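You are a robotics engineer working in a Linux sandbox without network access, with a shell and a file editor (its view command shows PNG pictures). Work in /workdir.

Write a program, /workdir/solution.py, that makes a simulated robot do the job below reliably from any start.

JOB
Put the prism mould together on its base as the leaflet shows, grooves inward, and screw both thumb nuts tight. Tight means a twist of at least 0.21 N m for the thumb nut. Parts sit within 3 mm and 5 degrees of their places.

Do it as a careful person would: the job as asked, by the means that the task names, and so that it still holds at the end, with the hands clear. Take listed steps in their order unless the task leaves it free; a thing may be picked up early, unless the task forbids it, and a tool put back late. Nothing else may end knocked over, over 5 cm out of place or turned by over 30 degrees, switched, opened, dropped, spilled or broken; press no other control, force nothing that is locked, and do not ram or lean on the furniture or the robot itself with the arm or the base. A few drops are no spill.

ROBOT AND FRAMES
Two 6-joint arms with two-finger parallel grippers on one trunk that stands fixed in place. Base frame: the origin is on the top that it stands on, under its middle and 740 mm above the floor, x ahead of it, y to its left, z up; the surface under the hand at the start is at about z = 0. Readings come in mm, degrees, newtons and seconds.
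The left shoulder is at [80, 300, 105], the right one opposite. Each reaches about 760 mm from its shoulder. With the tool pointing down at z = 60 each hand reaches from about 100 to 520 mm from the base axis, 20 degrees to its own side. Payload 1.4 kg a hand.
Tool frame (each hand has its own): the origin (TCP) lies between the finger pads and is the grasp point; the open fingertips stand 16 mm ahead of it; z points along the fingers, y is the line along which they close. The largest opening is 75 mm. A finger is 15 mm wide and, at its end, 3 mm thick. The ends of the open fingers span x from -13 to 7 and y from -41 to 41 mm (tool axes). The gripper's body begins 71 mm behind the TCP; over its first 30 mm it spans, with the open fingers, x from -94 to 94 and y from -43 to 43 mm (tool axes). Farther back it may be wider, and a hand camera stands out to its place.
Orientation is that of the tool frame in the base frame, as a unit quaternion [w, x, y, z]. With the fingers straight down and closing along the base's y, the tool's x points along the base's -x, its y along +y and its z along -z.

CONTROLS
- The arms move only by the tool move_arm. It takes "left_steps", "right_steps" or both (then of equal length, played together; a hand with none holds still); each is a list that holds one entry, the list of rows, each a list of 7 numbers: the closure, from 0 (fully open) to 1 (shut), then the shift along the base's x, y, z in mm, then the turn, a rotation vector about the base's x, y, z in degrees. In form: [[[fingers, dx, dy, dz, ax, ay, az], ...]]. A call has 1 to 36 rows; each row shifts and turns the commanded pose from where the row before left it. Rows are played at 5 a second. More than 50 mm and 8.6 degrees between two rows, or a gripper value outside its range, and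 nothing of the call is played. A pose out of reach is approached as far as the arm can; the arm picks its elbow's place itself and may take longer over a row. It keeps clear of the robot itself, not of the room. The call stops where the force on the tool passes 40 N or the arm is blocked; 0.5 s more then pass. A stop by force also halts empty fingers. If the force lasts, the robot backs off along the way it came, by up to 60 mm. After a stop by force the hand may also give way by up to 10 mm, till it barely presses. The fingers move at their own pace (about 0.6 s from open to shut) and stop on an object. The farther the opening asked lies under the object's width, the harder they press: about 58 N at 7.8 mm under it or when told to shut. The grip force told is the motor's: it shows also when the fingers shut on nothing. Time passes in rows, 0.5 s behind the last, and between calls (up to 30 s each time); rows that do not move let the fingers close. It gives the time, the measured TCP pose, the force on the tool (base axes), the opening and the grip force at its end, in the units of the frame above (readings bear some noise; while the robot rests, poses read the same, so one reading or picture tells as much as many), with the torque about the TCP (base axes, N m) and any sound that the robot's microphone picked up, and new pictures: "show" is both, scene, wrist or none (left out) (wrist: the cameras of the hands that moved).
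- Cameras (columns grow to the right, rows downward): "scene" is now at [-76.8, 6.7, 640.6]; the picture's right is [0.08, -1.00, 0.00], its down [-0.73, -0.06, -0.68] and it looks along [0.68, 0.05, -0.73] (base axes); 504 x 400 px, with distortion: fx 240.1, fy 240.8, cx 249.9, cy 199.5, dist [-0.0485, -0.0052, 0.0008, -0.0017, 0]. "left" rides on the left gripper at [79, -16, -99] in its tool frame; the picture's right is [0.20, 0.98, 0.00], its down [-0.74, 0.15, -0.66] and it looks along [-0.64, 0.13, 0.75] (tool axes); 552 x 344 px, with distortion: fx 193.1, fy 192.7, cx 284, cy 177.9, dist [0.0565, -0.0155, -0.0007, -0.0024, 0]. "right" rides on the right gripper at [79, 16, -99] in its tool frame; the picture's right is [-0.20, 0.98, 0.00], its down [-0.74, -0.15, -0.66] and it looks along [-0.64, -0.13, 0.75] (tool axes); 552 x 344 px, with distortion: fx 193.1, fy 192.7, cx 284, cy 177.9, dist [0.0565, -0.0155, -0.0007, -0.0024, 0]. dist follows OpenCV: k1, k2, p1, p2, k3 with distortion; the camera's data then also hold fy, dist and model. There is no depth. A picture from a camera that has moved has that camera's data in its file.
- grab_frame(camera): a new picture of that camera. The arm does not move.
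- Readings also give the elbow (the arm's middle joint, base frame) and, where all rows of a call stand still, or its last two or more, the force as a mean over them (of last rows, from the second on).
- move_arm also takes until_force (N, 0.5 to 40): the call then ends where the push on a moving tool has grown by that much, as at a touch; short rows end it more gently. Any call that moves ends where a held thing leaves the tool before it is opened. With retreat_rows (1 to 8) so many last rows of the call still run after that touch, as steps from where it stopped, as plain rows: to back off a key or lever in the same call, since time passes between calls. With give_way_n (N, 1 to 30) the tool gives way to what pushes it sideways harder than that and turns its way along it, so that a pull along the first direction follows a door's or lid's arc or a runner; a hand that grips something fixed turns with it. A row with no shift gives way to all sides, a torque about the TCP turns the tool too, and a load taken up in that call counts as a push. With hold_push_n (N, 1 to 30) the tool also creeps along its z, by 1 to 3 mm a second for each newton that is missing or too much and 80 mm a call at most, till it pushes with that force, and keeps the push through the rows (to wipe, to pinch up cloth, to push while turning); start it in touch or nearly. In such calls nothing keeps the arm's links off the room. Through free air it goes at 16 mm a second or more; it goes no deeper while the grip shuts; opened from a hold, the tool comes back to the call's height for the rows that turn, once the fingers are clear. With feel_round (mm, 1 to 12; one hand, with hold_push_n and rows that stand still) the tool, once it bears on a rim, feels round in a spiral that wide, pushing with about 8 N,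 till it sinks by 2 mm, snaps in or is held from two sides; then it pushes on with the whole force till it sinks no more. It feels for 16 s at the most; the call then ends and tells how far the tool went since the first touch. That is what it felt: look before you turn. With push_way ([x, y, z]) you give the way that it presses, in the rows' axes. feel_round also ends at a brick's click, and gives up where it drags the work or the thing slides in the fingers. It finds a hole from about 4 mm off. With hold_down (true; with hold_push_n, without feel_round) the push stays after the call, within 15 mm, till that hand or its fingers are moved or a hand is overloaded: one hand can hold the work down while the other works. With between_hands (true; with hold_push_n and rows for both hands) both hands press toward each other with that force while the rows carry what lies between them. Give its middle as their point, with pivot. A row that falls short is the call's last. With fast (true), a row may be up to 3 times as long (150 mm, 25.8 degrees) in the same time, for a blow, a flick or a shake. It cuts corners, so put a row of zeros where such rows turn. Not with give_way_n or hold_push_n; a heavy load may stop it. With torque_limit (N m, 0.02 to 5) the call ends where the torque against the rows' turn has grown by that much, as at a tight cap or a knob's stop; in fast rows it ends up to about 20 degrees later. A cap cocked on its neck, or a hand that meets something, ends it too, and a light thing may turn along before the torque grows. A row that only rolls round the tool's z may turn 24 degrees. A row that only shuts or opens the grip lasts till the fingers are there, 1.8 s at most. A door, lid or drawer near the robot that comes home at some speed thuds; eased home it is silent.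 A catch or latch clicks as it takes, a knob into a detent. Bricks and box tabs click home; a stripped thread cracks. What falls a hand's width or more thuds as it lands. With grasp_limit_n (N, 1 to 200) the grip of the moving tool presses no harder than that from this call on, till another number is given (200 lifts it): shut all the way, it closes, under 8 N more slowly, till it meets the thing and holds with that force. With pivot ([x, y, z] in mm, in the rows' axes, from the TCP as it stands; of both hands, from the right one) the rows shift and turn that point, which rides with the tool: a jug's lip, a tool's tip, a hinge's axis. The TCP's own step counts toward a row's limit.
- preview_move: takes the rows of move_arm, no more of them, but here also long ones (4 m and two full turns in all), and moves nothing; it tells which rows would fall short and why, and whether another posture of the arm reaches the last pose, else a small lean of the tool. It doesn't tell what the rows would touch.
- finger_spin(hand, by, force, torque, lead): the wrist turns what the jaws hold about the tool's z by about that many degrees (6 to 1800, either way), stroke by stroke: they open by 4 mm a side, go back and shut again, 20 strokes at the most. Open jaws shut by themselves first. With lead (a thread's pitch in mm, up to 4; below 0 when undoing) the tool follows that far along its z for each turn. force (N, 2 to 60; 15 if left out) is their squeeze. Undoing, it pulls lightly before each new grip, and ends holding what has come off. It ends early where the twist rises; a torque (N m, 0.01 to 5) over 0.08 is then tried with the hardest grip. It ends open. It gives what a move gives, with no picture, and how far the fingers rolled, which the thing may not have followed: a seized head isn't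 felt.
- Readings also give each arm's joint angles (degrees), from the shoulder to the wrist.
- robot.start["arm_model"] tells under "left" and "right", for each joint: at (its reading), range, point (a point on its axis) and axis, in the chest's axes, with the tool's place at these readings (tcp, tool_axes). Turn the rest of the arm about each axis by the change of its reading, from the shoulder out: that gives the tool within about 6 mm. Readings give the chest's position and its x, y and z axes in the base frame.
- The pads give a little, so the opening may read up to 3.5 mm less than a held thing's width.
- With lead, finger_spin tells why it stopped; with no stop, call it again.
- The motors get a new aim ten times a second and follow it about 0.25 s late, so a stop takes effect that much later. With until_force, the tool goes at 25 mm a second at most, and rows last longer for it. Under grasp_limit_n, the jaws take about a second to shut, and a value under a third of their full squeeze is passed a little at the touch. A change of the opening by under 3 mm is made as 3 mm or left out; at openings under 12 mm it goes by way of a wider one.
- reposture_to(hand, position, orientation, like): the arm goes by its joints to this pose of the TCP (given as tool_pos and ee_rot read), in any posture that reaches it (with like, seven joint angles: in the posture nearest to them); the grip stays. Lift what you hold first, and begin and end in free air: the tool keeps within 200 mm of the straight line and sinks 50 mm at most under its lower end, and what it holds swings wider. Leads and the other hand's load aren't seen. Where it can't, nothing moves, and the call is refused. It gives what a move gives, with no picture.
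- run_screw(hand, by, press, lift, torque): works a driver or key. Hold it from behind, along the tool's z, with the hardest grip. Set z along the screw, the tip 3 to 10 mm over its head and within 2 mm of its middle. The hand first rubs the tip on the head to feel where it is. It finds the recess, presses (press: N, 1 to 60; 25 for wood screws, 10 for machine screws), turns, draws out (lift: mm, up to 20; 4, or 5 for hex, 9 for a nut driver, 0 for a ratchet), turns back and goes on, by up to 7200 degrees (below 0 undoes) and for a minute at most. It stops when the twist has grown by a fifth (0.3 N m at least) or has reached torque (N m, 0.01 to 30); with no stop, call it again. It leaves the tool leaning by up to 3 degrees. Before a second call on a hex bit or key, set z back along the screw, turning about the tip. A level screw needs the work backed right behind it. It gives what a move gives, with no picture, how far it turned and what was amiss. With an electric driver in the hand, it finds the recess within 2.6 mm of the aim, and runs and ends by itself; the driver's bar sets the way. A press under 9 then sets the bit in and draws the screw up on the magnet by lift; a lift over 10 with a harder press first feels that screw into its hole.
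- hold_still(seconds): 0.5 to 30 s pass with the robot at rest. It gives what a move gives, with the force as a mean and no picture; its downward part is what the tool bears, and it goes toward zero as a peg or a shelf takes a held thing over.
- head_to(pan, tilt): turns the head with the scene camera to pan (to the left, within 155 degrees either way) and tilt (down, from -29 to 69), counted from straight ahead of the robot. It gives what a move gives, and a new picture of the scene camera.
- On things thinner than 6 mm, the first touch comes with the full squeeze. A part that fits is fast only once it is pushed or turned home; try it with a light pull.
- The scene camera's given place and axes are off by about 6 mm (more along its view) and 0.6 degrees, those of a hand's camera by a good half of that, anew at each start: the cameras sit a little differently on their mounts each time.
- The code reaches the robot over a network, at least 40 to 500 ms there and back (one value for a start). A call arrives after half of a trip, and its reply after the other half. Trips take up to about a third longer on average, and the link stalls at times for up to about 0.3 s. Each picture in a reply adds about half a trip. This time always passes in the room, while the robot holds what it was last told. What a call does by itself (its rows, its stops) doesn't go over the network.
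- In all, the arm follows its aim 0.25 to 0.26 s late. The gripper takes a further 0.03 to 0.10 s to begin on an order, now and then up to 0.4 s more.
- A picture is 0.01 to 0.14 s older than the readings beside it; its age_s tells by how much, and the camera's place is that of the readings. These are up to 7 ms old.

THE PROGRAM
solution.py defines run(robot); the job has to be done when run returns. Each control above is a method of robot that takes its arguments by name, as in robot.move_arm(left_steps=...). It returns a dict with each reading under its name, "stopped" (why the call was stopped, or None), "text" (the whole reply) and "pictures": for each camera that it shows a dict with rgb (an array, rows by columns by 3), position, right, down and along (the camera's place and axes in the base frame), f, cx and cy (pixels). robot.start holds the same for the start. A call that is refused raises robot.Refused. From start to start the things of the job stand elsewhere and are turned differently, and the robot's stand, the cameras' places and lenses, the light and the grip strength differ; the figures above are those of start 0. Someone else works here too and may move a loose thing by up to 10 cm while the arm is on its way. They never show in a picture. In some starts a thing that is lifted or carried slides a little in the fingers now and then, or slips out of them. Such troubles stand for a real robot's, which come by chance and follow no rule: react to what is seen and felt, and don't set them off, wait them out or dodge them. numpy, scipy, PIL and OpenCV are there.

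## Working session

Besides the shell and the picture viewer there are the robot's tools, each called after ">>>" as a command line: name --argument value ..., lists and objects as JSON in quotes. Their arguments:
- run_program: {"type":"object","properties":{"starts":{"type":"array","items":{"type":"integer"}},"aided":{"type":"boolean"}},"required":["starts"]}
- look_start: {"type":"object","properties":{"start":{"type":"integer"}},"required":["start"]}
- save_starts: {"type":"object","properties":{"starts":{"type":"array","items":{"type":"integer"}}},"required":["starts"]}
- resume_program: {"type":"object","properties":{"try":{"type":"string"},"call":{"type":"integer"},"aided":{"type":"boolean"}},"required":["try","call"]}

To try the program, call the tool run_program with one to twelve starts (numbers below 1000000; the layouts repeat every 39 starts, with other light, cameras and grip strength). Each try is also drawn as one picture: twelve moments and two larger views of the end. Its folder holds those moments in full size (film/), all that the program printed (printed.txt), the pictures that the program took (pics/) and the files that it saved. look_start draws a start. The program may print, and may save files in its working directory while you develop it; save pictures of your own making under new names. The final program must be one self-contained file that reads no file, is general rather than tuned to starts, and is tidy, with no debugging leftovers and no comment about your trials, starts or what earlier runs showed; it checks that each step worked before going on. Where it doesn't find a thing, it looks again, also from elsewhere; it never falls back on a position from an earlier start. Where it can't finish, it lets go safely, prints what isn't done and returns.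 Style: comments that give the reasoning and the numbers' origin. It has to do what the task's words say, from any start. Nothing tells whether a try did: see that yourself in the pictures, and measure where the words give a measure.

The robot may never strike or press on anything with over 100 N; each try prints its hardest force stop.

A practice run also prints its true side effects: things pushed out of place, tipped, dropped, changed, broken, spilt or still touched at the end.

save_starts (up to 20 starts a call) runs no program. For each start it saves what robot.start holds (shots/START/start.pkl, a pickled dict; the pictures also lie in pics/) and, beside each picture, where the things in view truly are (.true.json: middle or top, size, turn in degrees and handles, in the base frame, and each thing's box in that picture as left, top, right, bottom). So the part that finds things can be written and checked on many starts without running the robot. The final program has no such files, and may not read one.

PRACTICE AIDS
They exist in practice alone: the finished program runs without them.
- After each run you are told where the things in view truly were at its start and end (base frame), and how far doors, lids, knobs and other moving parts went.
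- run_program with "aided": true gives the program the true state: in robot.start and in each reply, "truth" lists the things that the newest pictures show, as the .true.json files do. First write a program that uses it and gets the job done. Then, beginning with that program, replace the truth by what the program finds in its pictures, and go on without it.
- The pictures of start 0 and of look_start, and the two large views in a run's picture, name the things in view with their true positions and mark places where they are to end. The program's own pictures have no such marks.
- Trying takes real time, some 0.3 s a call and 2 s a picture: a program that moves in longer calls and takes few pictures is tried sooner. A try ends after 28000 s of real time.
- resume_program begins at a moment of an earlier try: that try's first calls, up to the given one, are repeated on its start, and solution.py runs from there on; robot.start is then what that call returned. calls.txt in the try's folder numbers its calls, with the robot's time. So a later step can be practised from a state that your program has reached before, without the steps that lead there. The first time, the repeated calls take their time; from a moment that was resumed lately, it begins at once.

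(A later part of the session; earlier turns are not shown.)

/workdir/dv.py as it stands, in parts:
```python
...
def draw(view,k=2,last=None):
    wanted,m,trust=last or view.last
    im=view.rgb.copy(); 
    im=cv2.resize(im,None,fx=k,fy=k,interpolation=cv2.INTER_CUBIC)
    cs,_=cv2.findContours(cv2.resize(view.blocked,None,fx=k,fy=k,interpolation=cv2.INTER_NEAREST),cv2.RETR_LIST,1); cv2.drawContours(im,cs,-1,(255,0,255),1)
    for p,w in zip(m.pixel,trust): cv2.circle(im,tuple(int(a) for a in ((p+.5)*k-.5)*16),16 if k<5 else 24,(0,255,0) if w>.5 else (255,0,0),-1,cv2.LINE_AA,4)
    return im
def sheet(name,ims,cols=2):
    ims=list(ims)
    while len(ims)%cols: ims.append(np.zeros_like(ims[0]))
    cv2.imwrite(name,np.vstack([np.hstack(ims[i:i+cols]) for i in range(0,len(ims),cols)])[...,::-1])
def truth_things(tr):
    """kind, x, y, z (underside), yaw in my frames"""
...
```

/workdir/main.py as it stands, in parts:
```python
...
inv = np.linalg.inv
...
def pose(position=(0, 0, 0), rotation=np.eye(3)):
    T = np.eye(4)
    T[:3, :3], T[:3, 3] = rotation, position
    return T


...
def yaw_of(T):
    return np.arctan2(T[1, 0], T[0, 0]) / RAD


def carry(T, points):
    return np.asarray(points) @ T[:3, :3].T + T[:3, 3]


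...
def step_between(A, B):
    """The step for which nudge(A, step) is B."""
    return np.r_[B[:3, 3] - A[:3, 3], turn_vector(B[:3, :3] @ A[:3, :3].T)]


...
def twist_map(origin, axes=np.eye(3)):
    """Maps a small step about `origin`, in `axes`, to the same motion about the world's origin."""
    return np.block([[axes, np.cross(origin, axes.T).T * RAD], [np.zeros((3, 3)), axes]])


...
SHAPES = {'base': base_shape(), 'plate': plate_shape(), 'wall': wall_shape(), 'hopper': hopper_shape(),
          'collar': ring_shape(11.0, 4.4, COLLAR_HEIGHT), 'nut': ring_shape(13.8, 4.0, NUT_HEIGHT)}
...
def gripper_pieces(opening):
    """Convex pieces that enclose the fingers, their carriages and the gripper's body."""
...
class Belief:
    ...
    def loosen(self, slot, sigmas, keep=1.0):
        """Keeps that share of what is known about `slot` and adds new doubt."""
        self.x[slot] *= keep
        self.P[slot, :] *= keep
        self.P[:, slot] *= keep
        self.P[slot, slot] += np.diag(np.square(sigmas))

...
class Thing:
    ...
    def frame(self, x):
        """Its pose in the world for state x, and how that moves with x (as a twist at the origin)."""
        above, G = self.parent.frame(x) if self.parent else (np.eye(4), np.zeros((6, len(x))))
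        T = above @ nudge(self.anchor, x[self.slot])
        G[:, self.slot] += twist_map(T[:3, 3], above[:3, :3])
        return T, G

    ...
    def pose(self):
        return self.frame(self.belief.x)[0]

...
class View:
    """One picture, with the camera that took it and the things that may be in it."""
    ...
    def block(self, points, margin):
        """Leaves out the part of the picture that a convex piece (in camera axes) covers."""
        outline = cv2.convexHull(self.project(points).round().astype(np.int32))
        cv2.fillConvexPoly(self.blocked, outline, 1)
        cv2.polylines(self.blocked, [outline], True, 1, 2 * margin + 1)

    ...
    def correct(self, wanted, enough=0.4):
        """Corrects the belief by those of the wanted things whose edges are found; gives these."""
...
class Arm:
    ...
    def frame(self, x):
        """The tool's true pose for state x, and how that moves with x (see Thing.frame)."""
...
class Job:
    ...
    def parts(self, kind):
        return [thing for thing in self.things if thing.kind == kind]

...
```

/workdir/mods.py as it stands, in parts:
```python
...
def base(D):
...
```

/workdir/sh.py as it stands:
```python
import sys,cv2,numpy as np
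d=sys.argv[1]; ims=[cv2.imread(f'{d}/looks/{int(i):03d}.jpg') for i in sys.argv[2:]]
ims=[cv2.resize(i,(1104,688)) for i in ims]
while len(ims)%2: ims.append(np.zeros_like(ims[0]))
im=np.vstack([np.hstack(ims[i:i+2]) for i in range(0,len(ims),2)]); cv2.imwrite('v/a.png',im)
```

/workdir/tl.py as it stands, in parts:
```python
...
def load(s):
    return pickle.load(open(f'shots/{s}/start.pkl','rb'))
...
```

```bash
cd /workdir && ls runs runs/008_start0 && cat runs/008_start0/printed.txt | cut -c1-260
```

```text
runs:
002_start1
004_start0
005_start0
006_start0
007_start0
008_start0

runs/008_start0:
calls.txt
film
film.png
log.pkl
looks
pics
printed.txt
solution.py
    [0 c5 t17 l] [ 7.7 -1.7 -3.8  5.3  1.1  0.7] | b389:0.85 w147:0.76 w132:0.84 w98:0.84 w61:0.66 p99:0.89 h57:0.42 F102:0.87
choose left plate 0 0.8309565480798848 0.242057059449388
    [1 c7 t25 l] [ 2.8 -1.9 -2.  -0.3  0.3 -0.1] | b63:0.82 w184:0.65 w184:0.58 w218:0.74 w106:0.79 p131:0.90 F102:0.83
    [2 c9 t29 l] [-0.8  0.6 -0.2 -0.  -0.3  0.1] | b52:0.76 w157:0.61 w217:0.69 w209:0.77 w98:0.64 p136:0.86
  grasp miss [ 0.5  -0.34  0.34  0.15  0.09 -0.68]
    [3 c12 t32 l] [-0.1  0.4 -0.4  0.  -0.1  0. ] | b27:0.84 w163:0.51 w204:0.62 w109:0.73 w71:0.63 p212:0.80
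  closed 11.7 58.2
    [4 c15 t37 l] [-0.4  0.2  0.4 -0.   0.2 -0. ] | b62:0.77 w181:0.65 w200:0.64 w108:0.82 w70:0.71 P118:0.86
  held [ 0.39  0.02 -1.15  0.24  0.27  0.08] [0.8, 0.1, -8.3]
    [5 c17 t46 l] [ 0.   0.3 -0.8  0.1 -0.   0.1] | b260:0.86 P116:0.84
  align 0 22.6 [ 25.3  -15.12  32.62   0.31  -1.82  -0.33] 29.74
    [6 c19 t49 l] [ 0.2 -0.3 -0.4 -0.2 -0.1 -0. ] | b240:0.86 P117:0.83
  align 1 8.5 [ 2.53  1.67 18.46  0.89  0.45  0.2 ] 3.25
    [7 c21 t51 l] [-0.3  0.4  0.1 -0.1  0.  -0.2] | b242:0.86 P116:0.86
  align 2 8.7 [-0.4   0.84 18.68 -0.21 -0.12 -0.14] 1.14
    [8 c23 t53 l] [ 0.4  0.3 -0.2  0.1 -0.1  0. ] | b242:0.86 P116:0.86
  align 3 7.9 [ 0.54  0.38 17.89  0.08 -0.63  0.09] 0.76
    [9 c25 t55 l] [ 0.2  0.3 -0.   0.  -0.  -0.1] | b244:0.87 P116:0.87
  align 4 7.0 [ 0.69 -0.08 16.96 -0.41 -0.48 -0.37] 0.99
    [10 c27 t58 l] [-0.4 -0.3 -0.4  0.   0.1 -0.1] | b241:0.86 P116:0.86
  align 5 4.9 [ 1.01  0.88 14.88  0.09 -0.39 -0.07] 1.43
    [11 c29 t60 l] [ 0.1  0.2 -0.   0.   0.   0. ] | b245:0.86 P116:0.86
  align 6 4.9 [ 1.12 -1.88 14.92 -0.34 -0.27 -0.09] 2.32
    [12 c31 t62 l] [-0.  -0.3  0.1 -0.1 -0.  -0.1] | b240:0.86 P117:0.86
  align 7 3.7 [ 2.65  1.33 13.75 -0.06 -0.19  0.36] 3.32
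    [13 c33 t64 l] [ 0.   0.2 -0.3 -0.   0.1  0. ] | b243:0.86 P116:0.86
  align 8 2.7 [-1.6  -0.6  12.74 -0.2   0.52  0.15] 1.82
  entered -3.878534637262357 [-0.83  0.04  6.12  0.08  0.04  0.  ] [3.6, 1.1, 0.9]
    [14 c37 t69 l] [-0.1 -0.  -0.1 -0.  -0.  -0. ] | b243:0.86 P116:0.82
  align 0 17.7 [ 0.12 -0.71 27.73 -0.1  -0.07 -0.03] 0.77
    [15 c39 t71 l] [ 0.5  0.  -0.1  0.  -0.1  0. ] | b243:0.86 P116:0.84
  align 1 17.1 [ 1.44  1.86 27.13  0.56 -0.56 -0.3 ] 2.79
    [16 c41 t73 l] [ 0.1 -0.   0.1 -0.  -0.  -0. ] | b244:0.87 P116:0.84
  align 2 9.9 [ 0.14 -0.28 19.85 -0.03  0.08 -0.03] 0.36
    [17 c43 t75 l] [ 0.1  0.  -0.   0.  -0.   0. ] | b241:0.87 P116:0.86
  align 3 4.8 [ 0.02  1.17 14.76  0.33 -0.1   0.11] 1.36
    [18 c45 t77 l] [-0.1  0.2 -0.1  0.   0.  -0.1] | b244:0.86 P116:0.86
  align 4 3.6 [-0.87 -0.58 13.64 -0.28  0.23 -0.09] 1.14
    [19 c47 t79 l] [-0.1  0.3  0.1  0.1  0.1  0. ] | b242:0.87 P116:0.86
  align 5 3.3 [ 0.06  0.62 13.33  0.2  -0.04  0.22] 0.98
    [20 c49 t81 l] [-0.1 -0.2  0.1 -0.1  0.   0.1] | b245:0.87 P116:0.87
  align 6 4.9 [-1.04 -1.8  14.89 -0.35  0.15 -0.34] 2.61
    [21 c51 t83 l] [ 0.2 -0.4 -0.2 -0.  -0.1 -0.1] | b240:0.88 P117:0.86
  align 7 4.5 [ 0.55  1.   14.5   0.33 -0.29  0.15] 1.38
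    [22 c53 t85 l] [-0.1  0.1 -0.   0.   0.  -0. ] | b245:0.87 P116:0.86
  align 8 4.0 [-0.53 -0.93 13.99 -0.33  0.1  -0.33] 1.59
  entered -6.604891405799849 [ 0.82  0.1   3.4  -0.34  0.04 -0.32] [0.6, 0.8, -4.8]
  down [ 0.46 -0.55  0.05  0.07 -0.02 -0.37] [4.2, -1.4, 3.8]
    [23 c60 t94 l] [ 0.2 -0.  -0.2 -0.  -0.   0. ] | b251:0.86 p121:0.84
  placed [ 0.06 -0.15  0.2   0.08 -0.1  -0.12] 0.8440727623945773
    [24 c63 t108 r] [ 0.6  1.  -4.6 -0.9  0.2 -0.4] | b351:0.83 w14:0.39 w39:0.67 w59:0.58 p240:0.88 p81:0.74 h375:0.80 c47:0.88 c52:0.89 n55:0.78 n33:0.76 F102:0.87
choose right plate 12 0.6303025881038086 0.3802569172185885
    [25 c65 t117 r] [-0.5  3.2  0.6  0.5 -0.9 -0.1] | b61:0.85 p128:0.77 h586:0.89 c40:0.87 c50:0.87 n73:0.70 F102:0.87
    [26 c67 t121 r] [-0.5 -0.8  0.5 -0.  -0.  -0. ] | b16:0.84 p139:0.78 h590:0.89 c53:0.88 n78:0.69
  grasp miss [ 0.45 -0.09  0.11  0.14 -0.23 -0.13]
    [27 c70 t124 r] [ 0.  -0.6  0.4  0.1 -0.1 -0.2] | b10:0.84 p149:0.68 h538:0.86 c50:0.90 n84:0.69
  closed 11.7 57.8
    [28 c73 t129 r] [-0.2 -0.2  0.2 -0.   0.  -0.1] | b44:0.74 P75:0.76 h548:0.89 c59:0.88 n80:0.68
  held [-0.07 -0.16  0.45  0.12 -0.13  0.25] [0.2, -0.3, -8.8]
    [29 c76 t139 r] [ 0.6 -0.5  0.6 -0.  -0.1 -0.2] | b179:0.85 p171:0.82 P77:0.74
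  align 0 18.8 [21.41 12.11 28.75 -1.06 -1.89 -0.03] 24.66
    [30 c78 t143 r] [-0.2 -0.3  1.   0.3  0.1  0.1] | b176:0.86 p122:0.82 P91:0.76
  align 1 5.9 [ 5.92 -5.55 15.89 -1.66 -0.47  0.08] 8.21
    [31 c80 t145 r] [-0.4  0.5 -0.2  0.1  0.   0.1] | b172:0.86 p153:0.83 P88:0.76
  align 2 6.8 [ 1.44 -1.59 16.84 -0.33  0.38 -0.34] 2.6
    [32 c82 t147 r] [-0.1 -0.4 -0.1 -0.   0.   0.1] | b171:0.86 p159:0.83 P93:0.76
  align 3 4.4 [-0.5  -0.88 14.38 -0.13  0.28  0.49] 1.78
    [33 c84 t149 r] [ 0.4 -0.1 -0.6 -0.1 -0.1 -0.1] | b172:0.86 p159:0.83 P94:0.73
  align 4 4.2 [ 0.28 -0.02 14.17  0.01 -0.09 -0.09] 0.34
  entered -3.8282364181682844 [-1.91  0.79  6.17  0.4   0.19  0.46] [1.4, 0.6, -4.2]
    [34 c87 t154 r] [-0.3 -0.2  0.2 -0.1  0.1 -0. ] | b163:0.86 p184:0.82 P97:0.74
  align 0 20.9 [ 1.8  -1.03 30.91  0.24 -0.74 -0.32] 2.39
    [35 c89 t156 r] [-0.1  0.2  0.   0.   0.   0. ] | b159:0.86 p201:0.84 P97:0.73
  align 1 22.2 [ 1.59  1.99 32.16  0.81 -0.97  0.21] 2.83
    [36 c91 t158 r] [ 0.6 -0.6 -0.  -0.  -0.1 -0.1] | b170:0.86 p170:0.84 P97:0.75
  align 2 10.5 [ 1.97 -0.25 20.49 -0.2  -0.77 -0.4 ] 2.18
    [37 c93 t160 r] [ 0.1  0.1  0.1  0.  -0.1  0. ] | b171:0.86 p177:0.84 P98:0.74
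  align 3 6.9 [ 0.15  0.77 16.91  0.63  0.04  0.52] 1.66
    [38 c95 t162 r] [ 0.2 -0.2 -0.2 -0.   0.  -0.1] | b172:0.87 p159:0.83 P98:0.76
  align 4 4.2 [ 1.18  0.47 14.16 -0.03 -0.46 -0.07] 1.32
    [39 c97 t164 r] [-0.  -0.  -0.1  0.   0.  -0. ] | b171:0.86 p166:0.83 P98:0.77
  align 5 5.1 [-0.82  0.35 15.1   0.02  0.22  0.24] 1.13
    [40 c99 t166 r] [-0.1  0.   0.2  0.1 -0.   0.1] | b171:0.87 p160:0.83 P99:0.76
  align 6 4.0 [ 2.31  1.16 13.98  0.2  -0.37 -0.04] 2.62
    [41 c101 t168 r] [ 0.1 -0.2 -0.3 -0.1 -0.  -0. ] | b171:0.86 p164:0.82 P100:0.75
  align 7 3.7 [-2.39  1.1  13.69 -0.06  0.29 -0.19] 2.78
    [42 c103 t170 r] [-0.1  0.2 -0.1  0.  -0.   0. ] | b171:0.87 p159:0.85 P100:0.75
  align 8 3.1 [ 2.55  0.33 13.15  0.14 -0.58  0.36] 2.75
  entered -4.6754915963635355 [ 0.94 -0.49  5.32 -0.08 -0.08 -0.05] [1.7, -0.2, -0.3]
  down [-4.88  0.89  2.81  0.54  1.22  0.13] [4.1, 0.8, 4.8]
    [43 c110 t180 r] [-0.5 -0.1  0.8  0.1  0.2  0. ] | b162:0.82 p219:0.84 p115:0.76
  placed [-1.41 -0.21  1.87  0.25  0.32  0.35] 0.7570369758825878
choose left wall 0 0.781336909816496 0.5532638929888228
    [44 c113 t193 l] [ 1.3  0.7  1.7 -0.8  0.1  0.1] | w136:0.82 w134:0.72 w165:0.74 w186:0.66 F102:0.89
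    [45 c115 t196 l] [-0.3  0.1  1.7 -0.3  0.  -0.1] | w165:0.79 w159:0.74 w190:0.76 w199:0.65
  grasp miss [ 0.27 -0.54 -0.07 -0.14  0.45  0.11]
    [46 c118 t200 l] [-0.5 -0.   1.3 -0.2  0.  -0. ] | w153:0.73 w150:0.70 w222:0.62 w172:0.73
  closed 9.9 58.0
    [47 c121 t203 l] [0.1 0.3 0.5 0.  0.  0. ] | W94:0.76 w193:0.70 w198:0.71 w183:0.65
  held [-0.97  0.23  1.22 -0.83 -0.52  0.04] [0.7, -0.1, -8.1]
    [48 c124 t217 l] [-1.   0.3  1.7  0.  -0.5 -0.3] | b320:0.36 p78:0.83 p201:0.50 W93:0.87
  align 0 27.1 [  0.36 -42.61  67.07   2.41  10.1  171.29] 208.84
Traceback (most recent call last):
  File "/workdir/devrun.py", line 47, in go
    job=JOB[0]=Job(r); (body or Job.assemble)(job)
                       ~~~~~~~~~~~~~~~~~~~~~~^^^^^
  File "/workdir/main.py", line 1016, in assemble
    self.fit(self.left, wall, lambda: self.wall_seat(x))
    ~~~~~~~~^^^^^^^^^^^^^^^^^^^^^^^^^^^^^^^^^^^^^^^^^^^^
  File "/workdir/main.py", line 998, in fit
    self.insert(arm, part, lambda: seat() @ upright(yaw=seat_yaw))
    ~~~~~~~~~~~^^^^^^^^^^^^^^^^^^^^^^^^^^^^^^^^^^^^^^^^^^^^^^^^^^^
  File "/workdir/main.py", line 962, in insert
    raise Trouble('lost sight')
main.Trouble: lost sight
real s 293.6004412174225 cpu 17.705787011
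```

```bash
cd /workdir && python sh.py runs/008_start0 5 22 23 24 43 48
```

```text
(no output)
```

View /workdir/v/a.png

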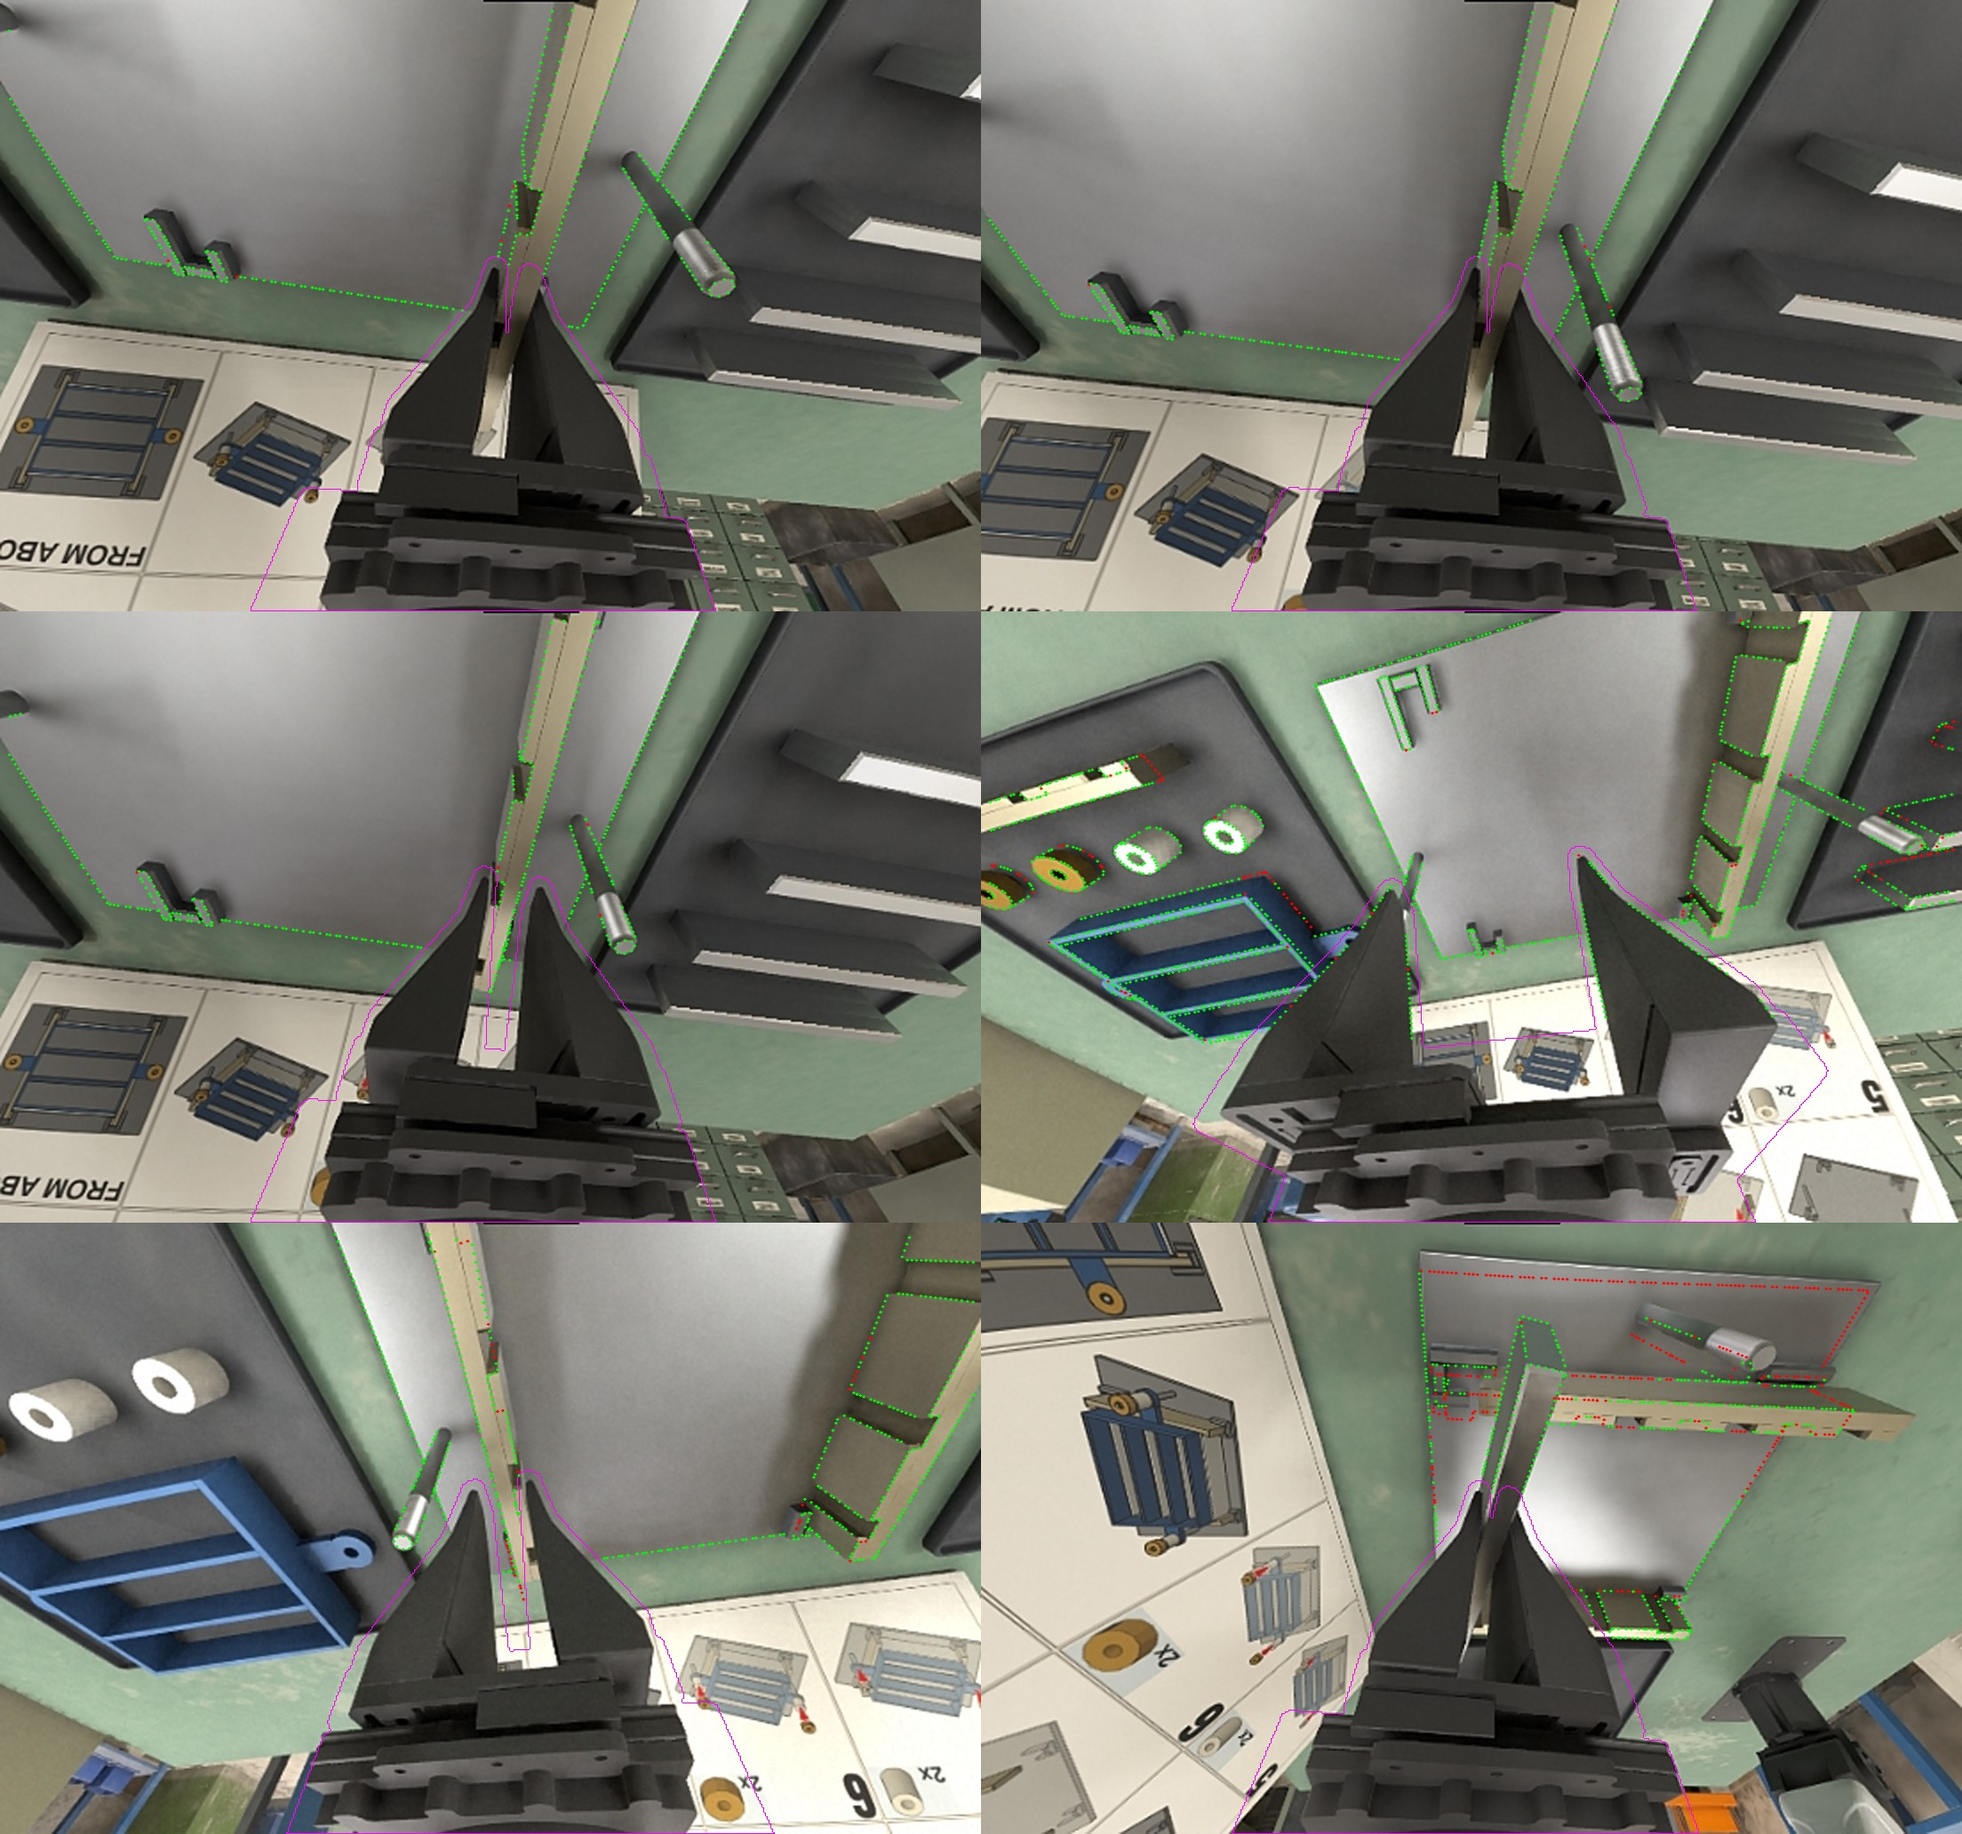

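```bash
cd /workdir && cat > t4.py <<'E'
import pickle,sys,numpy as np
from dv import *
log=pickle.load(open(sys.argv[1]+'/log.pkl','rb'))
last=None
for i,(k,kw,r) in enumerate(log):
    if r.get('truth'):
        s=[(t['name'][:12],np.round(t['centre'],1).tolist(),t.get('yaw'),t.get('tilt')) for t in r['truth'] if t['name'] in('prism mould base','grooved end plate') and abs(t['centre'][1])<200]
        if s!=last: print(i+1,k,s)
        last=s
print(log[-1][2]['truth'][0])
E
python t4.py runs/008_start0; sed -n 118,126p runs/008_start0/calls.txt | cut -c1-300
```

```text
1 move_arm [('prism mould ', [336.0, 44.0, 51.0], -91.0, 0)]
16 move_arm [('prism mould ', [336.0, 44.0, 51.0], -91.0, 0), ('grooved end ', [363.0, 115.0, 63.0], 88.0, 1)]
18 move_arm [('prism mould ', [336.0, 44.0, 51.0], -91.0, 0), ('grooved end ', [341.0, 131.0, 48.0], 89.0, 1)]
20 move_arm [('prism mould ', [336.0, 44.0, 51.0], -91.0, 0), ('grooved end ', [338.0, 131.0, 48.0], 89.0, 1)]
21 move_arm [('prism mould ', [336.0, 44.0, 51.0], -91.0, 0), ('grooved end ', [338.0, 131.0, 48.0], 88.0, 1)]
22 move_arm [('prism mould ', [336.0, 44.0, 51.0], -91.0, 0), ('grooved end ', [338.0, 130.0, 48.0], 89.0, 0)]
24 move_arm [('prism mould ', [336.0, 44.0, 51.0], -91.0, 0), ('grooved end ', [338.0, 130.0, 47.0], 88.0, 1)]
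26 move_arm [('prism mould ', [336.0, 44.0, 51.0], -91.0, 0), ('grooved end ', [338.0, 130.0, 45.0], 89.0, 0)]
28 move_arm [('prism mould ', [336.0, 44.0, 51.0], -91.0, 0), ('grooved end ', [339.0, 128.0, 45.0], 89.0, 1)]
29 move_arm [('prism mould ', [336.0, 44.0, 51.0], -91.0, 0), ('grooved end ', [338.0, 128.0, 45.0], 89.0, 1)]
30 move_arm [('prism mould ', [336.0, 44.0, 51.0], -91.0, 0), ('grooved end ', [340.0, 131.0, 44.0], 89.0, 1)]
32 move_arm [('prism mould ', [336.0, 44.0, 51.0], -91.0, 0), ('grooved end ', [336.0, 129.0, 43.0], 89.0, 1)]
34 move_arm [('prism mould ', [336.0, 44.0, 51.0], -91.0, 0), ('grooved end ', [340.0, 130.0, 44.0], 89.0, 0)]
35 move_arm [('prism mould ', [336.0, 44.0, 51.0], -91.0, 0), ('grooved end ', [338.0, 129.0, 37.0], 89.0, 1)]
36 move_arm [('prism mould ', [336.0, 44.0, 51.0], -91.0, 0), ('grooved end ', [338.0, 129.0, 58.0], 89.0, 1)]
38 move_arm [('prism mould ', [336.0, 44.0, 51.0], -91.0, 0), ('grooved end ', [339.0, 131.0, 58.0], 89.0, 1)]
39 move_arm [('prism mould ', [336.0, 44.0, 51.0], -91.0, 0), ('grooved end ', [339.0, 131.0, 57.0], 89.0, 1)]
40 move_arm [('prism mould ', [336.0, 44.0, 51.0], -91.0, 0), ('grooved end ', [337.0, 129.0, 51.0], 89.0, 1)]
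41 move_arm [('prism mould ', [336.0, 44.0, 51.0], -91.0, 0), ('grooved end ', [337.0, 129.0, 50.0], 89.0, 1)]
42 move_arm [('prism mould ', [336.0, 44.0, 51.0], -91.0, 0), ('grooved end ', [337.0, 130.0, 45.0], 89.0, 1)]
44 move_arm [('prism mould ', [336.0, 44.0, 51.0], -91.0, 0), ('grooved end ', [337.0, 129.0, 44.0], 89.0, 1)]
45 move_arm [('prism mould ', [336.0, 44.0, 51.0], -91.0, 0), ('grooved end ', [336.0, 129.0, 44.0], 89.0, 1)]
46 move_arm [('prism mould ', [336.0, 44.0, 51.0], -91.0, 0), ('grooved end ', [337.0, 130.0, 44.0], 89.0, 1)]
48 move_arm [('prism mould ', [336.0, 44.0, 51.0], -91.0, 0), ('grooved end ', [336.0, 128.0, 45.0], 89.0, 1)]
50 move_arm [('prism mould ', [336.0, 44.0, 51.0], -91.0, 0), ('grooved end ', [338.0, 130.0, 45.0], 89.0, 1)]
52 move_arm [('prism mould ', [336.0, 44.0, 51.0], -91.0, 0), ('grooved end ', [337.0, 129.0, 44.0], 89.0, 1)]
54 move_arm [('prism mould ', [336.0, 44.0, 51.0], -91.0, 0), ('grooved end ', [338.0, 131.0, 44.0], 89.0, 1)]
55 move_arm [('prism mould ', [336.0, 44.0, 51.0], -91.0, 0), ('grooved end ', [338.0, 130.0, 34.0], 89.0, 1)]
56 move_arm [('prism mould ', [336.0, 44.0, 51.0], -91.0, 0), ('grooved end ', [338.0, 129.0, 30.0], 89.0, 0)]
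58 move_arm [('prism mould ', [336.0, 44.0, 51.0], -91.0, 0), ('grooved end ', [338.0, 130.0, 30.0], 89.0, 0)]
74 move_arm [('prism mould ', [336.0, 44.0, 51.0], -91.0, 0), ('grooved end ', [338.0, 130.0, 30.0], 89.0, 0), ('grooved end ', [338.0, -33.0, 82.0], -91.0, 2)]
75 move_arm [('prism mould ', [336.0, 44.0, 51.0], -91.0, 0), ('grooved end ', [338.0, 130.0, 30.0], 89.0, 0), ('grooved end ', [344.0, -29.0, 59.0], -91.0, 1)]
76 move_arm [('prism mould ', [336.0, 44.0, 51.0], -91.0, 0), ('grooved end ', [338.0, 130.0, 30.0], 89.0, 0), ('grooved end ', [344.0, -29.0, 58.0], -91.0, 1)]
77 move_arm [('prism mould ', [336.0, 44.0, 51.0], -91.0, 0), ('grooved end ', [338.0, 130.0, 30.0], 89.0, 0), ('grooved end ', [328.0, -47.0, 46.0], -91.0, 2)]
79 move_arm [('prism mould ', [336.0, 44.0, 51.0], -91.0, 0), ('grooved end ', [338.0, 130.0, 30.0], 89.0, 0), ('grooved end ', [324.0, -43.0, 47.0], -92.0, 2)]
81 move_arm [('prism mould ', [336.0, 44.0, 51.0], -91.0, 0), ('grooved end ', [338.0, 130.0, 30.0], 89.0, 0), ('grooved end ', [323.0, -42.0, 46.0], -91.0, 1)]
82 move_arm [('prism mould ', [336.0, 44.0, 51.0], -91.0, 0), ('grooved end ', [338.0, 130.0, 30.0], 89.0, 0), ('grooved end ', [322.0, -42.0, 45.0], -91.0, 1)]
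83 move_arm [('prism mould ', [336.0, 44.0, 51.0], -91.0, 0), ('grooved end ', [338.0, 130.0, 30.0], 89.0, 0), ('grooved end ', [322.0, -41.0, 45.0], -91.0, 1)]
84 move_arm [('prism mould ', [336.0, 44.0, 51.0], -91.0, 0), ('grooved end ', [338.0, 130.0, 30.0], 89.0, 0), ('grooved end ', [323.0, -41.0, 45.0], -91.0, 1)]
85 move_arm [('prism mould ', [336.0, 44.0, 51.0], -91.0, 0), ('grooved end ', [338.0, 130.0, 30.0], 89.0, 0), ('grooved end ', [321.0, -41.0, 37.0], -91.0, 2)]
86 move_arm [('prism mould ', [336.0, 44.0, 51.0], -91.0, 0), ('grooved end ', [338.0, 130.0, 30.0], 89.0, 0), ('grooved end ', [324.0, -42.0, 62.0], -92.0, 1)]
88 move_arm [('prism mould ', [336.0, 44.0, 51.0], -91.0, 0), ('grooved end ', [338.0, 130.0, 30.0], 89.0, 0), ('grooved end ', [323.0, -40.0, 63.0], -91.0, 1)]
90 move_arm [('prism mould ', [336.0, 44.0, 51.0], -91.0, 0), ('grooved end ', [338.0, 130.0, 30.0], 89.0, 0), ('grooved end ', [324.0, -41.0, 52.0], -92.0, 1)]
92 move_arm [('prism mould ', [336.0, 44.0, 51.0], -91.0, 0), ('grooved end ', [338.0, 130.0, 30.0], 89.0, 0), ('grooved end ', [322.0, -41.0, 49.0], -91.0, 2)]
93 move_arm [('prism mould ', [336.0, 44.0, 51.0], -91.0, 0), ('grooved end ', [338.0, 130.0, 30.0], 89.0, 0), ('grooved end ', [322.0, -41.0, 48.0], -91.0, 2)]
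94 move_arm [('prism mould ', [336.0, 44.0, 51.0], -91.0, 0), ('grooved end ', [338.0, 130.0, 30.0], 89.0, 0), ('grooved end ', [323.0, -41.0, 46.0], -91.0, 1)]
96 move_arm [('prism mould ', [336.0, 44.0, 51.0], -91.0, 0), ('grooved end ', [338.0, 130.0, 30.0], 89.0, 0), ('grooved end ', [321.0, -41.0, 47.0], -91.0, 2)]
98 move_arm [('prism mould ', [336.0, 44.0, 51.0], -91.0, 0), ('grooved end ', [338.0, 130.0, 30.0], 89.0, 0), ('grooved end ', [324.0, -40.0, 46.0], -91.0, 1)]
100 move_arm [('prism mould ', [336.0, 44.0, 51.0], -91.0, 0), ('grooved end ', [338.0, 130.0, 30.0], 89.0, 0), ('grooved end ', [320.0, -40.0, 45.0], -92.0, 2)]
102 move_arm [('prism mould ', [336.0, 44.0, 51.0], -91.0, 0), ('grooved end ', [338.0, 130.0, 30.0], 89.0, 0), ('grooved end ', [324.0, -41.0, 45.0], -91.0, 1)]
104 move_arm [('prism mould ', [336.0, 44.0, 51.0], -91.0, 0), ('grooved end ', [338.0, 130.0, 30.0], 89.0, 0), ('grooved end ', [323.0, -39.0, 47.0], -92.0, 2)]
105 move_arm [('prism mould ', [336.0, 44.0, 51.0], -91.0, 0), ('grooved end ', [338.0, 130.0, 30.0], 89.0, 0), ('grooved end ', [323.0, -42.0, 37.0], -91.0, 2)]
106 move_arm [('prism mould ', [336.0, 44.0, 51.0], -91.0, 0), ('grooved end ', [338.0, 130.0, 30.0], 89.0, 0), ('grooved end ', [317.0, -41.0, 35.0], -91.0, 3)]
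{'name': 'prism mould base', 'centre': [336.0, 44.0, 51.0], 'size': [270.0, 215.0, 102.0], 'yaw': -91.0, 'tilt': 0, 'foot_top_z': [0.0, 102.0]}
118 199.5 s move_arm
119 200.9 s move_arm
120 202.6 s move_arm
121 203.4 s move_arm
122 211.5 s move_arm
123 216.5 s move_arm
124 217.3 s move_arm
```

View /workdir/runs/008_start0/film.png

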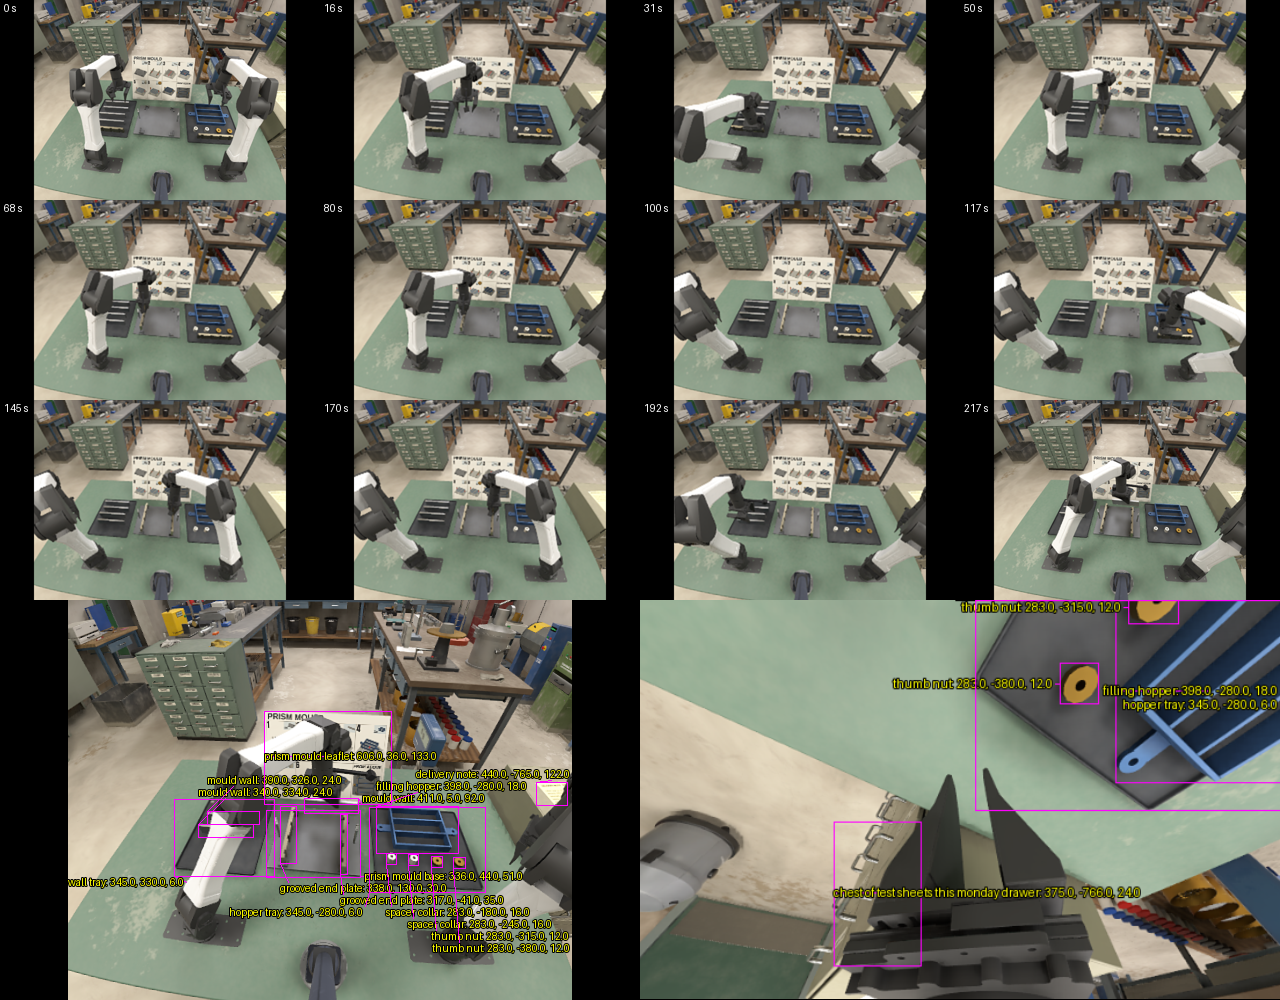

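```bash
cd /workdir && cat > off.py <<'E'
import main, pickle, importlib
from main import *
from dv import *
def load(run,n):
    d=pickle.load(open('%s/looks/%03d.pkl'%(run,n),'rb')); job=pickle.loads(d['job'])
    for t in job.things: t.shape=SHAPES[t.kind]
    arm=getattr(job,d['arm']) if d['arm'] else None
    pic=dict(f=d['focal'][0],fy=d['focal'][1],cx=d['centre'][0]+.5,cy=d['centre'][1]+.5,dist=d['dist'],rgb=cv2.imdecode(d['rgb'],1))
    v=View(pic,arm.camera if arm else job.head,job.things)
    if arm:
        for piece in gripper_pieces(arm.opening): v.block(carry(inv(arm.camera.local), piece), 3)
    wanted=[job.things[i] if i>=0 else arm.fingers for i in d['ids']]
    return job,arm,v,wanted,d
def sig(job,thing):
    T,G=thing.frame(job.belief.x); G=inv(twist_map(T[:3,3]))@G
    return np.sqrt(np.diag(G@job.belief.P@G.T))
E
cat > t5.py <<'E'
from off import *
job,arm,v,wanted,d=load('runs/008_start0',48)
print(arm.joints,arm.lag,arm.aim)
print('sig cam',sig(job,arm.camera),'base',sig(job,job.base))
print('offset',job.belief.x[arm.offset],np.sqrt(np.diag(job.belief.P))[arm.offset]); print('shift',job.belief.x[arm.shift],np.sqrt(np.diag(job.belief.P))[arm.shift]); print('mount',job.belief.x[arm.camera.slot],np.sqrt(np.diag(job.belief.P))[arm.camera.slot])
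print('base',job.base.pose[:3,3],yaw_of(job.base.pose))
pre=arm.pose
job.belief.loosen(arm.wander,[1,1,1,1,1,1]); job.belief.loosen(arm.shift,[3,3,3])
f=v.correct(wanted); print([(t.kind,t.marks,round(t.match,2)) for t in wanted]); print(step_between(pre,arm.pose))
ims=[draw(v,2)]
for n in (24,25,28):
    job,arm,v,wanted,d=load('runs/008_start0',n)
    p=job.parts('plate'); print(n,[ (t.pose[:3,3],yaw_of(t.pose),sig(job,t)[:3]) for t in p])
    v.correct(wanted); ims.append(draw(v,2))
    print(n,[ (t.pose[:3,3],yaw_of(t.pose)) for t in p])
print([t for t in truth_things(d['truth'])])
sheet('v/a.png',ims)
E
python t5.py
```

```text
[ 36.56  38.26  57.4   80.78  84.1  116.16] [-0.46  3.49 -1.35  1.72 -0.03  0.27] [ 37.25  34.42  58.74  78.58  84.15 115.8 ]
sig cam [1.46 1.33 1.52 0.2  0.23 0.24] base [1.26 1.26 0.02 0.01 0.01 0.24]
offset [ 0.06  1.67 -0.35  3.23  3.2   0.71] [0.22 0.24 0.36 0.21 0.07 0.18]
shift [10.47 -8.53 -1.55] [1.58 1.46 0.91]
mount [ 3.79 -2.73 -3.61  0.08 -0.17 -0.24] [0.11 0.3  0.21 0.05 0.05 0.13]
base [336.99  44.19   0.04] -1.3474518974261358
[('base', 334, np.float64(0.77)), ('plate', 81, np.float64(0.82)), ('plate', 229, np.float64(0.6)), ('wall', 93, np.float64(0.87))]
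[ 0.92  4.12 -5.35  1.05  0.45  0.25]
24 [(array([337.77, 127.75,   8.22]), np.float64(-1.7635781698039243), array([1.62, 1.58, 0.28])), (array([ 238.82, -277.91,    4.  ]), np.float64(-90.12853466294403), array([4.01, 4.01, 0.02]))]
24 [(array([338.01, 129.42,   8.42]), np.float64(-1.2460660229854554)), (array([ 238.87, -266.4 ,    4.  ]), np.float64(-89.75881522794272))]
25 [(array([338.01, 129.42,   8.42]), np.float64(-1.2460660229853355), array([1.24, 1.17, 0.17])), (array([ 238.87, -266.4 ,    4.  ]), np.float64(-89.75881522798599), array([1.48, 1.2 , 0.02]))]
25 [(array([338.09, 129.76,   8.41]), np.float64(-1.2632873514899143)), (array([ 238.55, -266.54,    3.99]), np.float64(-89.90182344368455))]
28 [(array([338.15, 130.1 ,   8.43]), np.float64(-1.3083189611182156), array([1.24, 1.16, 0.17])), (array([ 234.76, -263.92,   20.22]), np.float64(-89.7001552714133), array([1.84, 1.41, 0.66]))]
28 [(array([338.17, 130.13,   8.43]), np.float64(-1.3288981599278227)), (array([ 234.77, -264.24,   20.2 ]), np.float64(-90.0337356008181))]
[('base', 336.0, 44.0, 0.0, -1.0), ('wall', 290.0, 326.0, 4.0, -90.0), ('wall', 340.0, 334.0, 4.0, -90.0), ('wall', 390.0, 326.0, 4.0, -90.0), ('wall', 440.0, 334.0, 4.0, -90.0), ('plate', 338.0, 130.0, 10.0, -1.0), ('plate', 235.0, -278.0, 19.0, -90.0), ('hopper', 398.0, -280.0, 4.0, 0.0), ('collar', 283.0, -180.0, 4.0, -90.0), ('collar', 283.0, -245.0, 4.0, -90.0), ('nut', 283.0, -315.0, 4.0, -90.0), ('nut', 283.0, -380.0, 4.0, -90.0)]
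```

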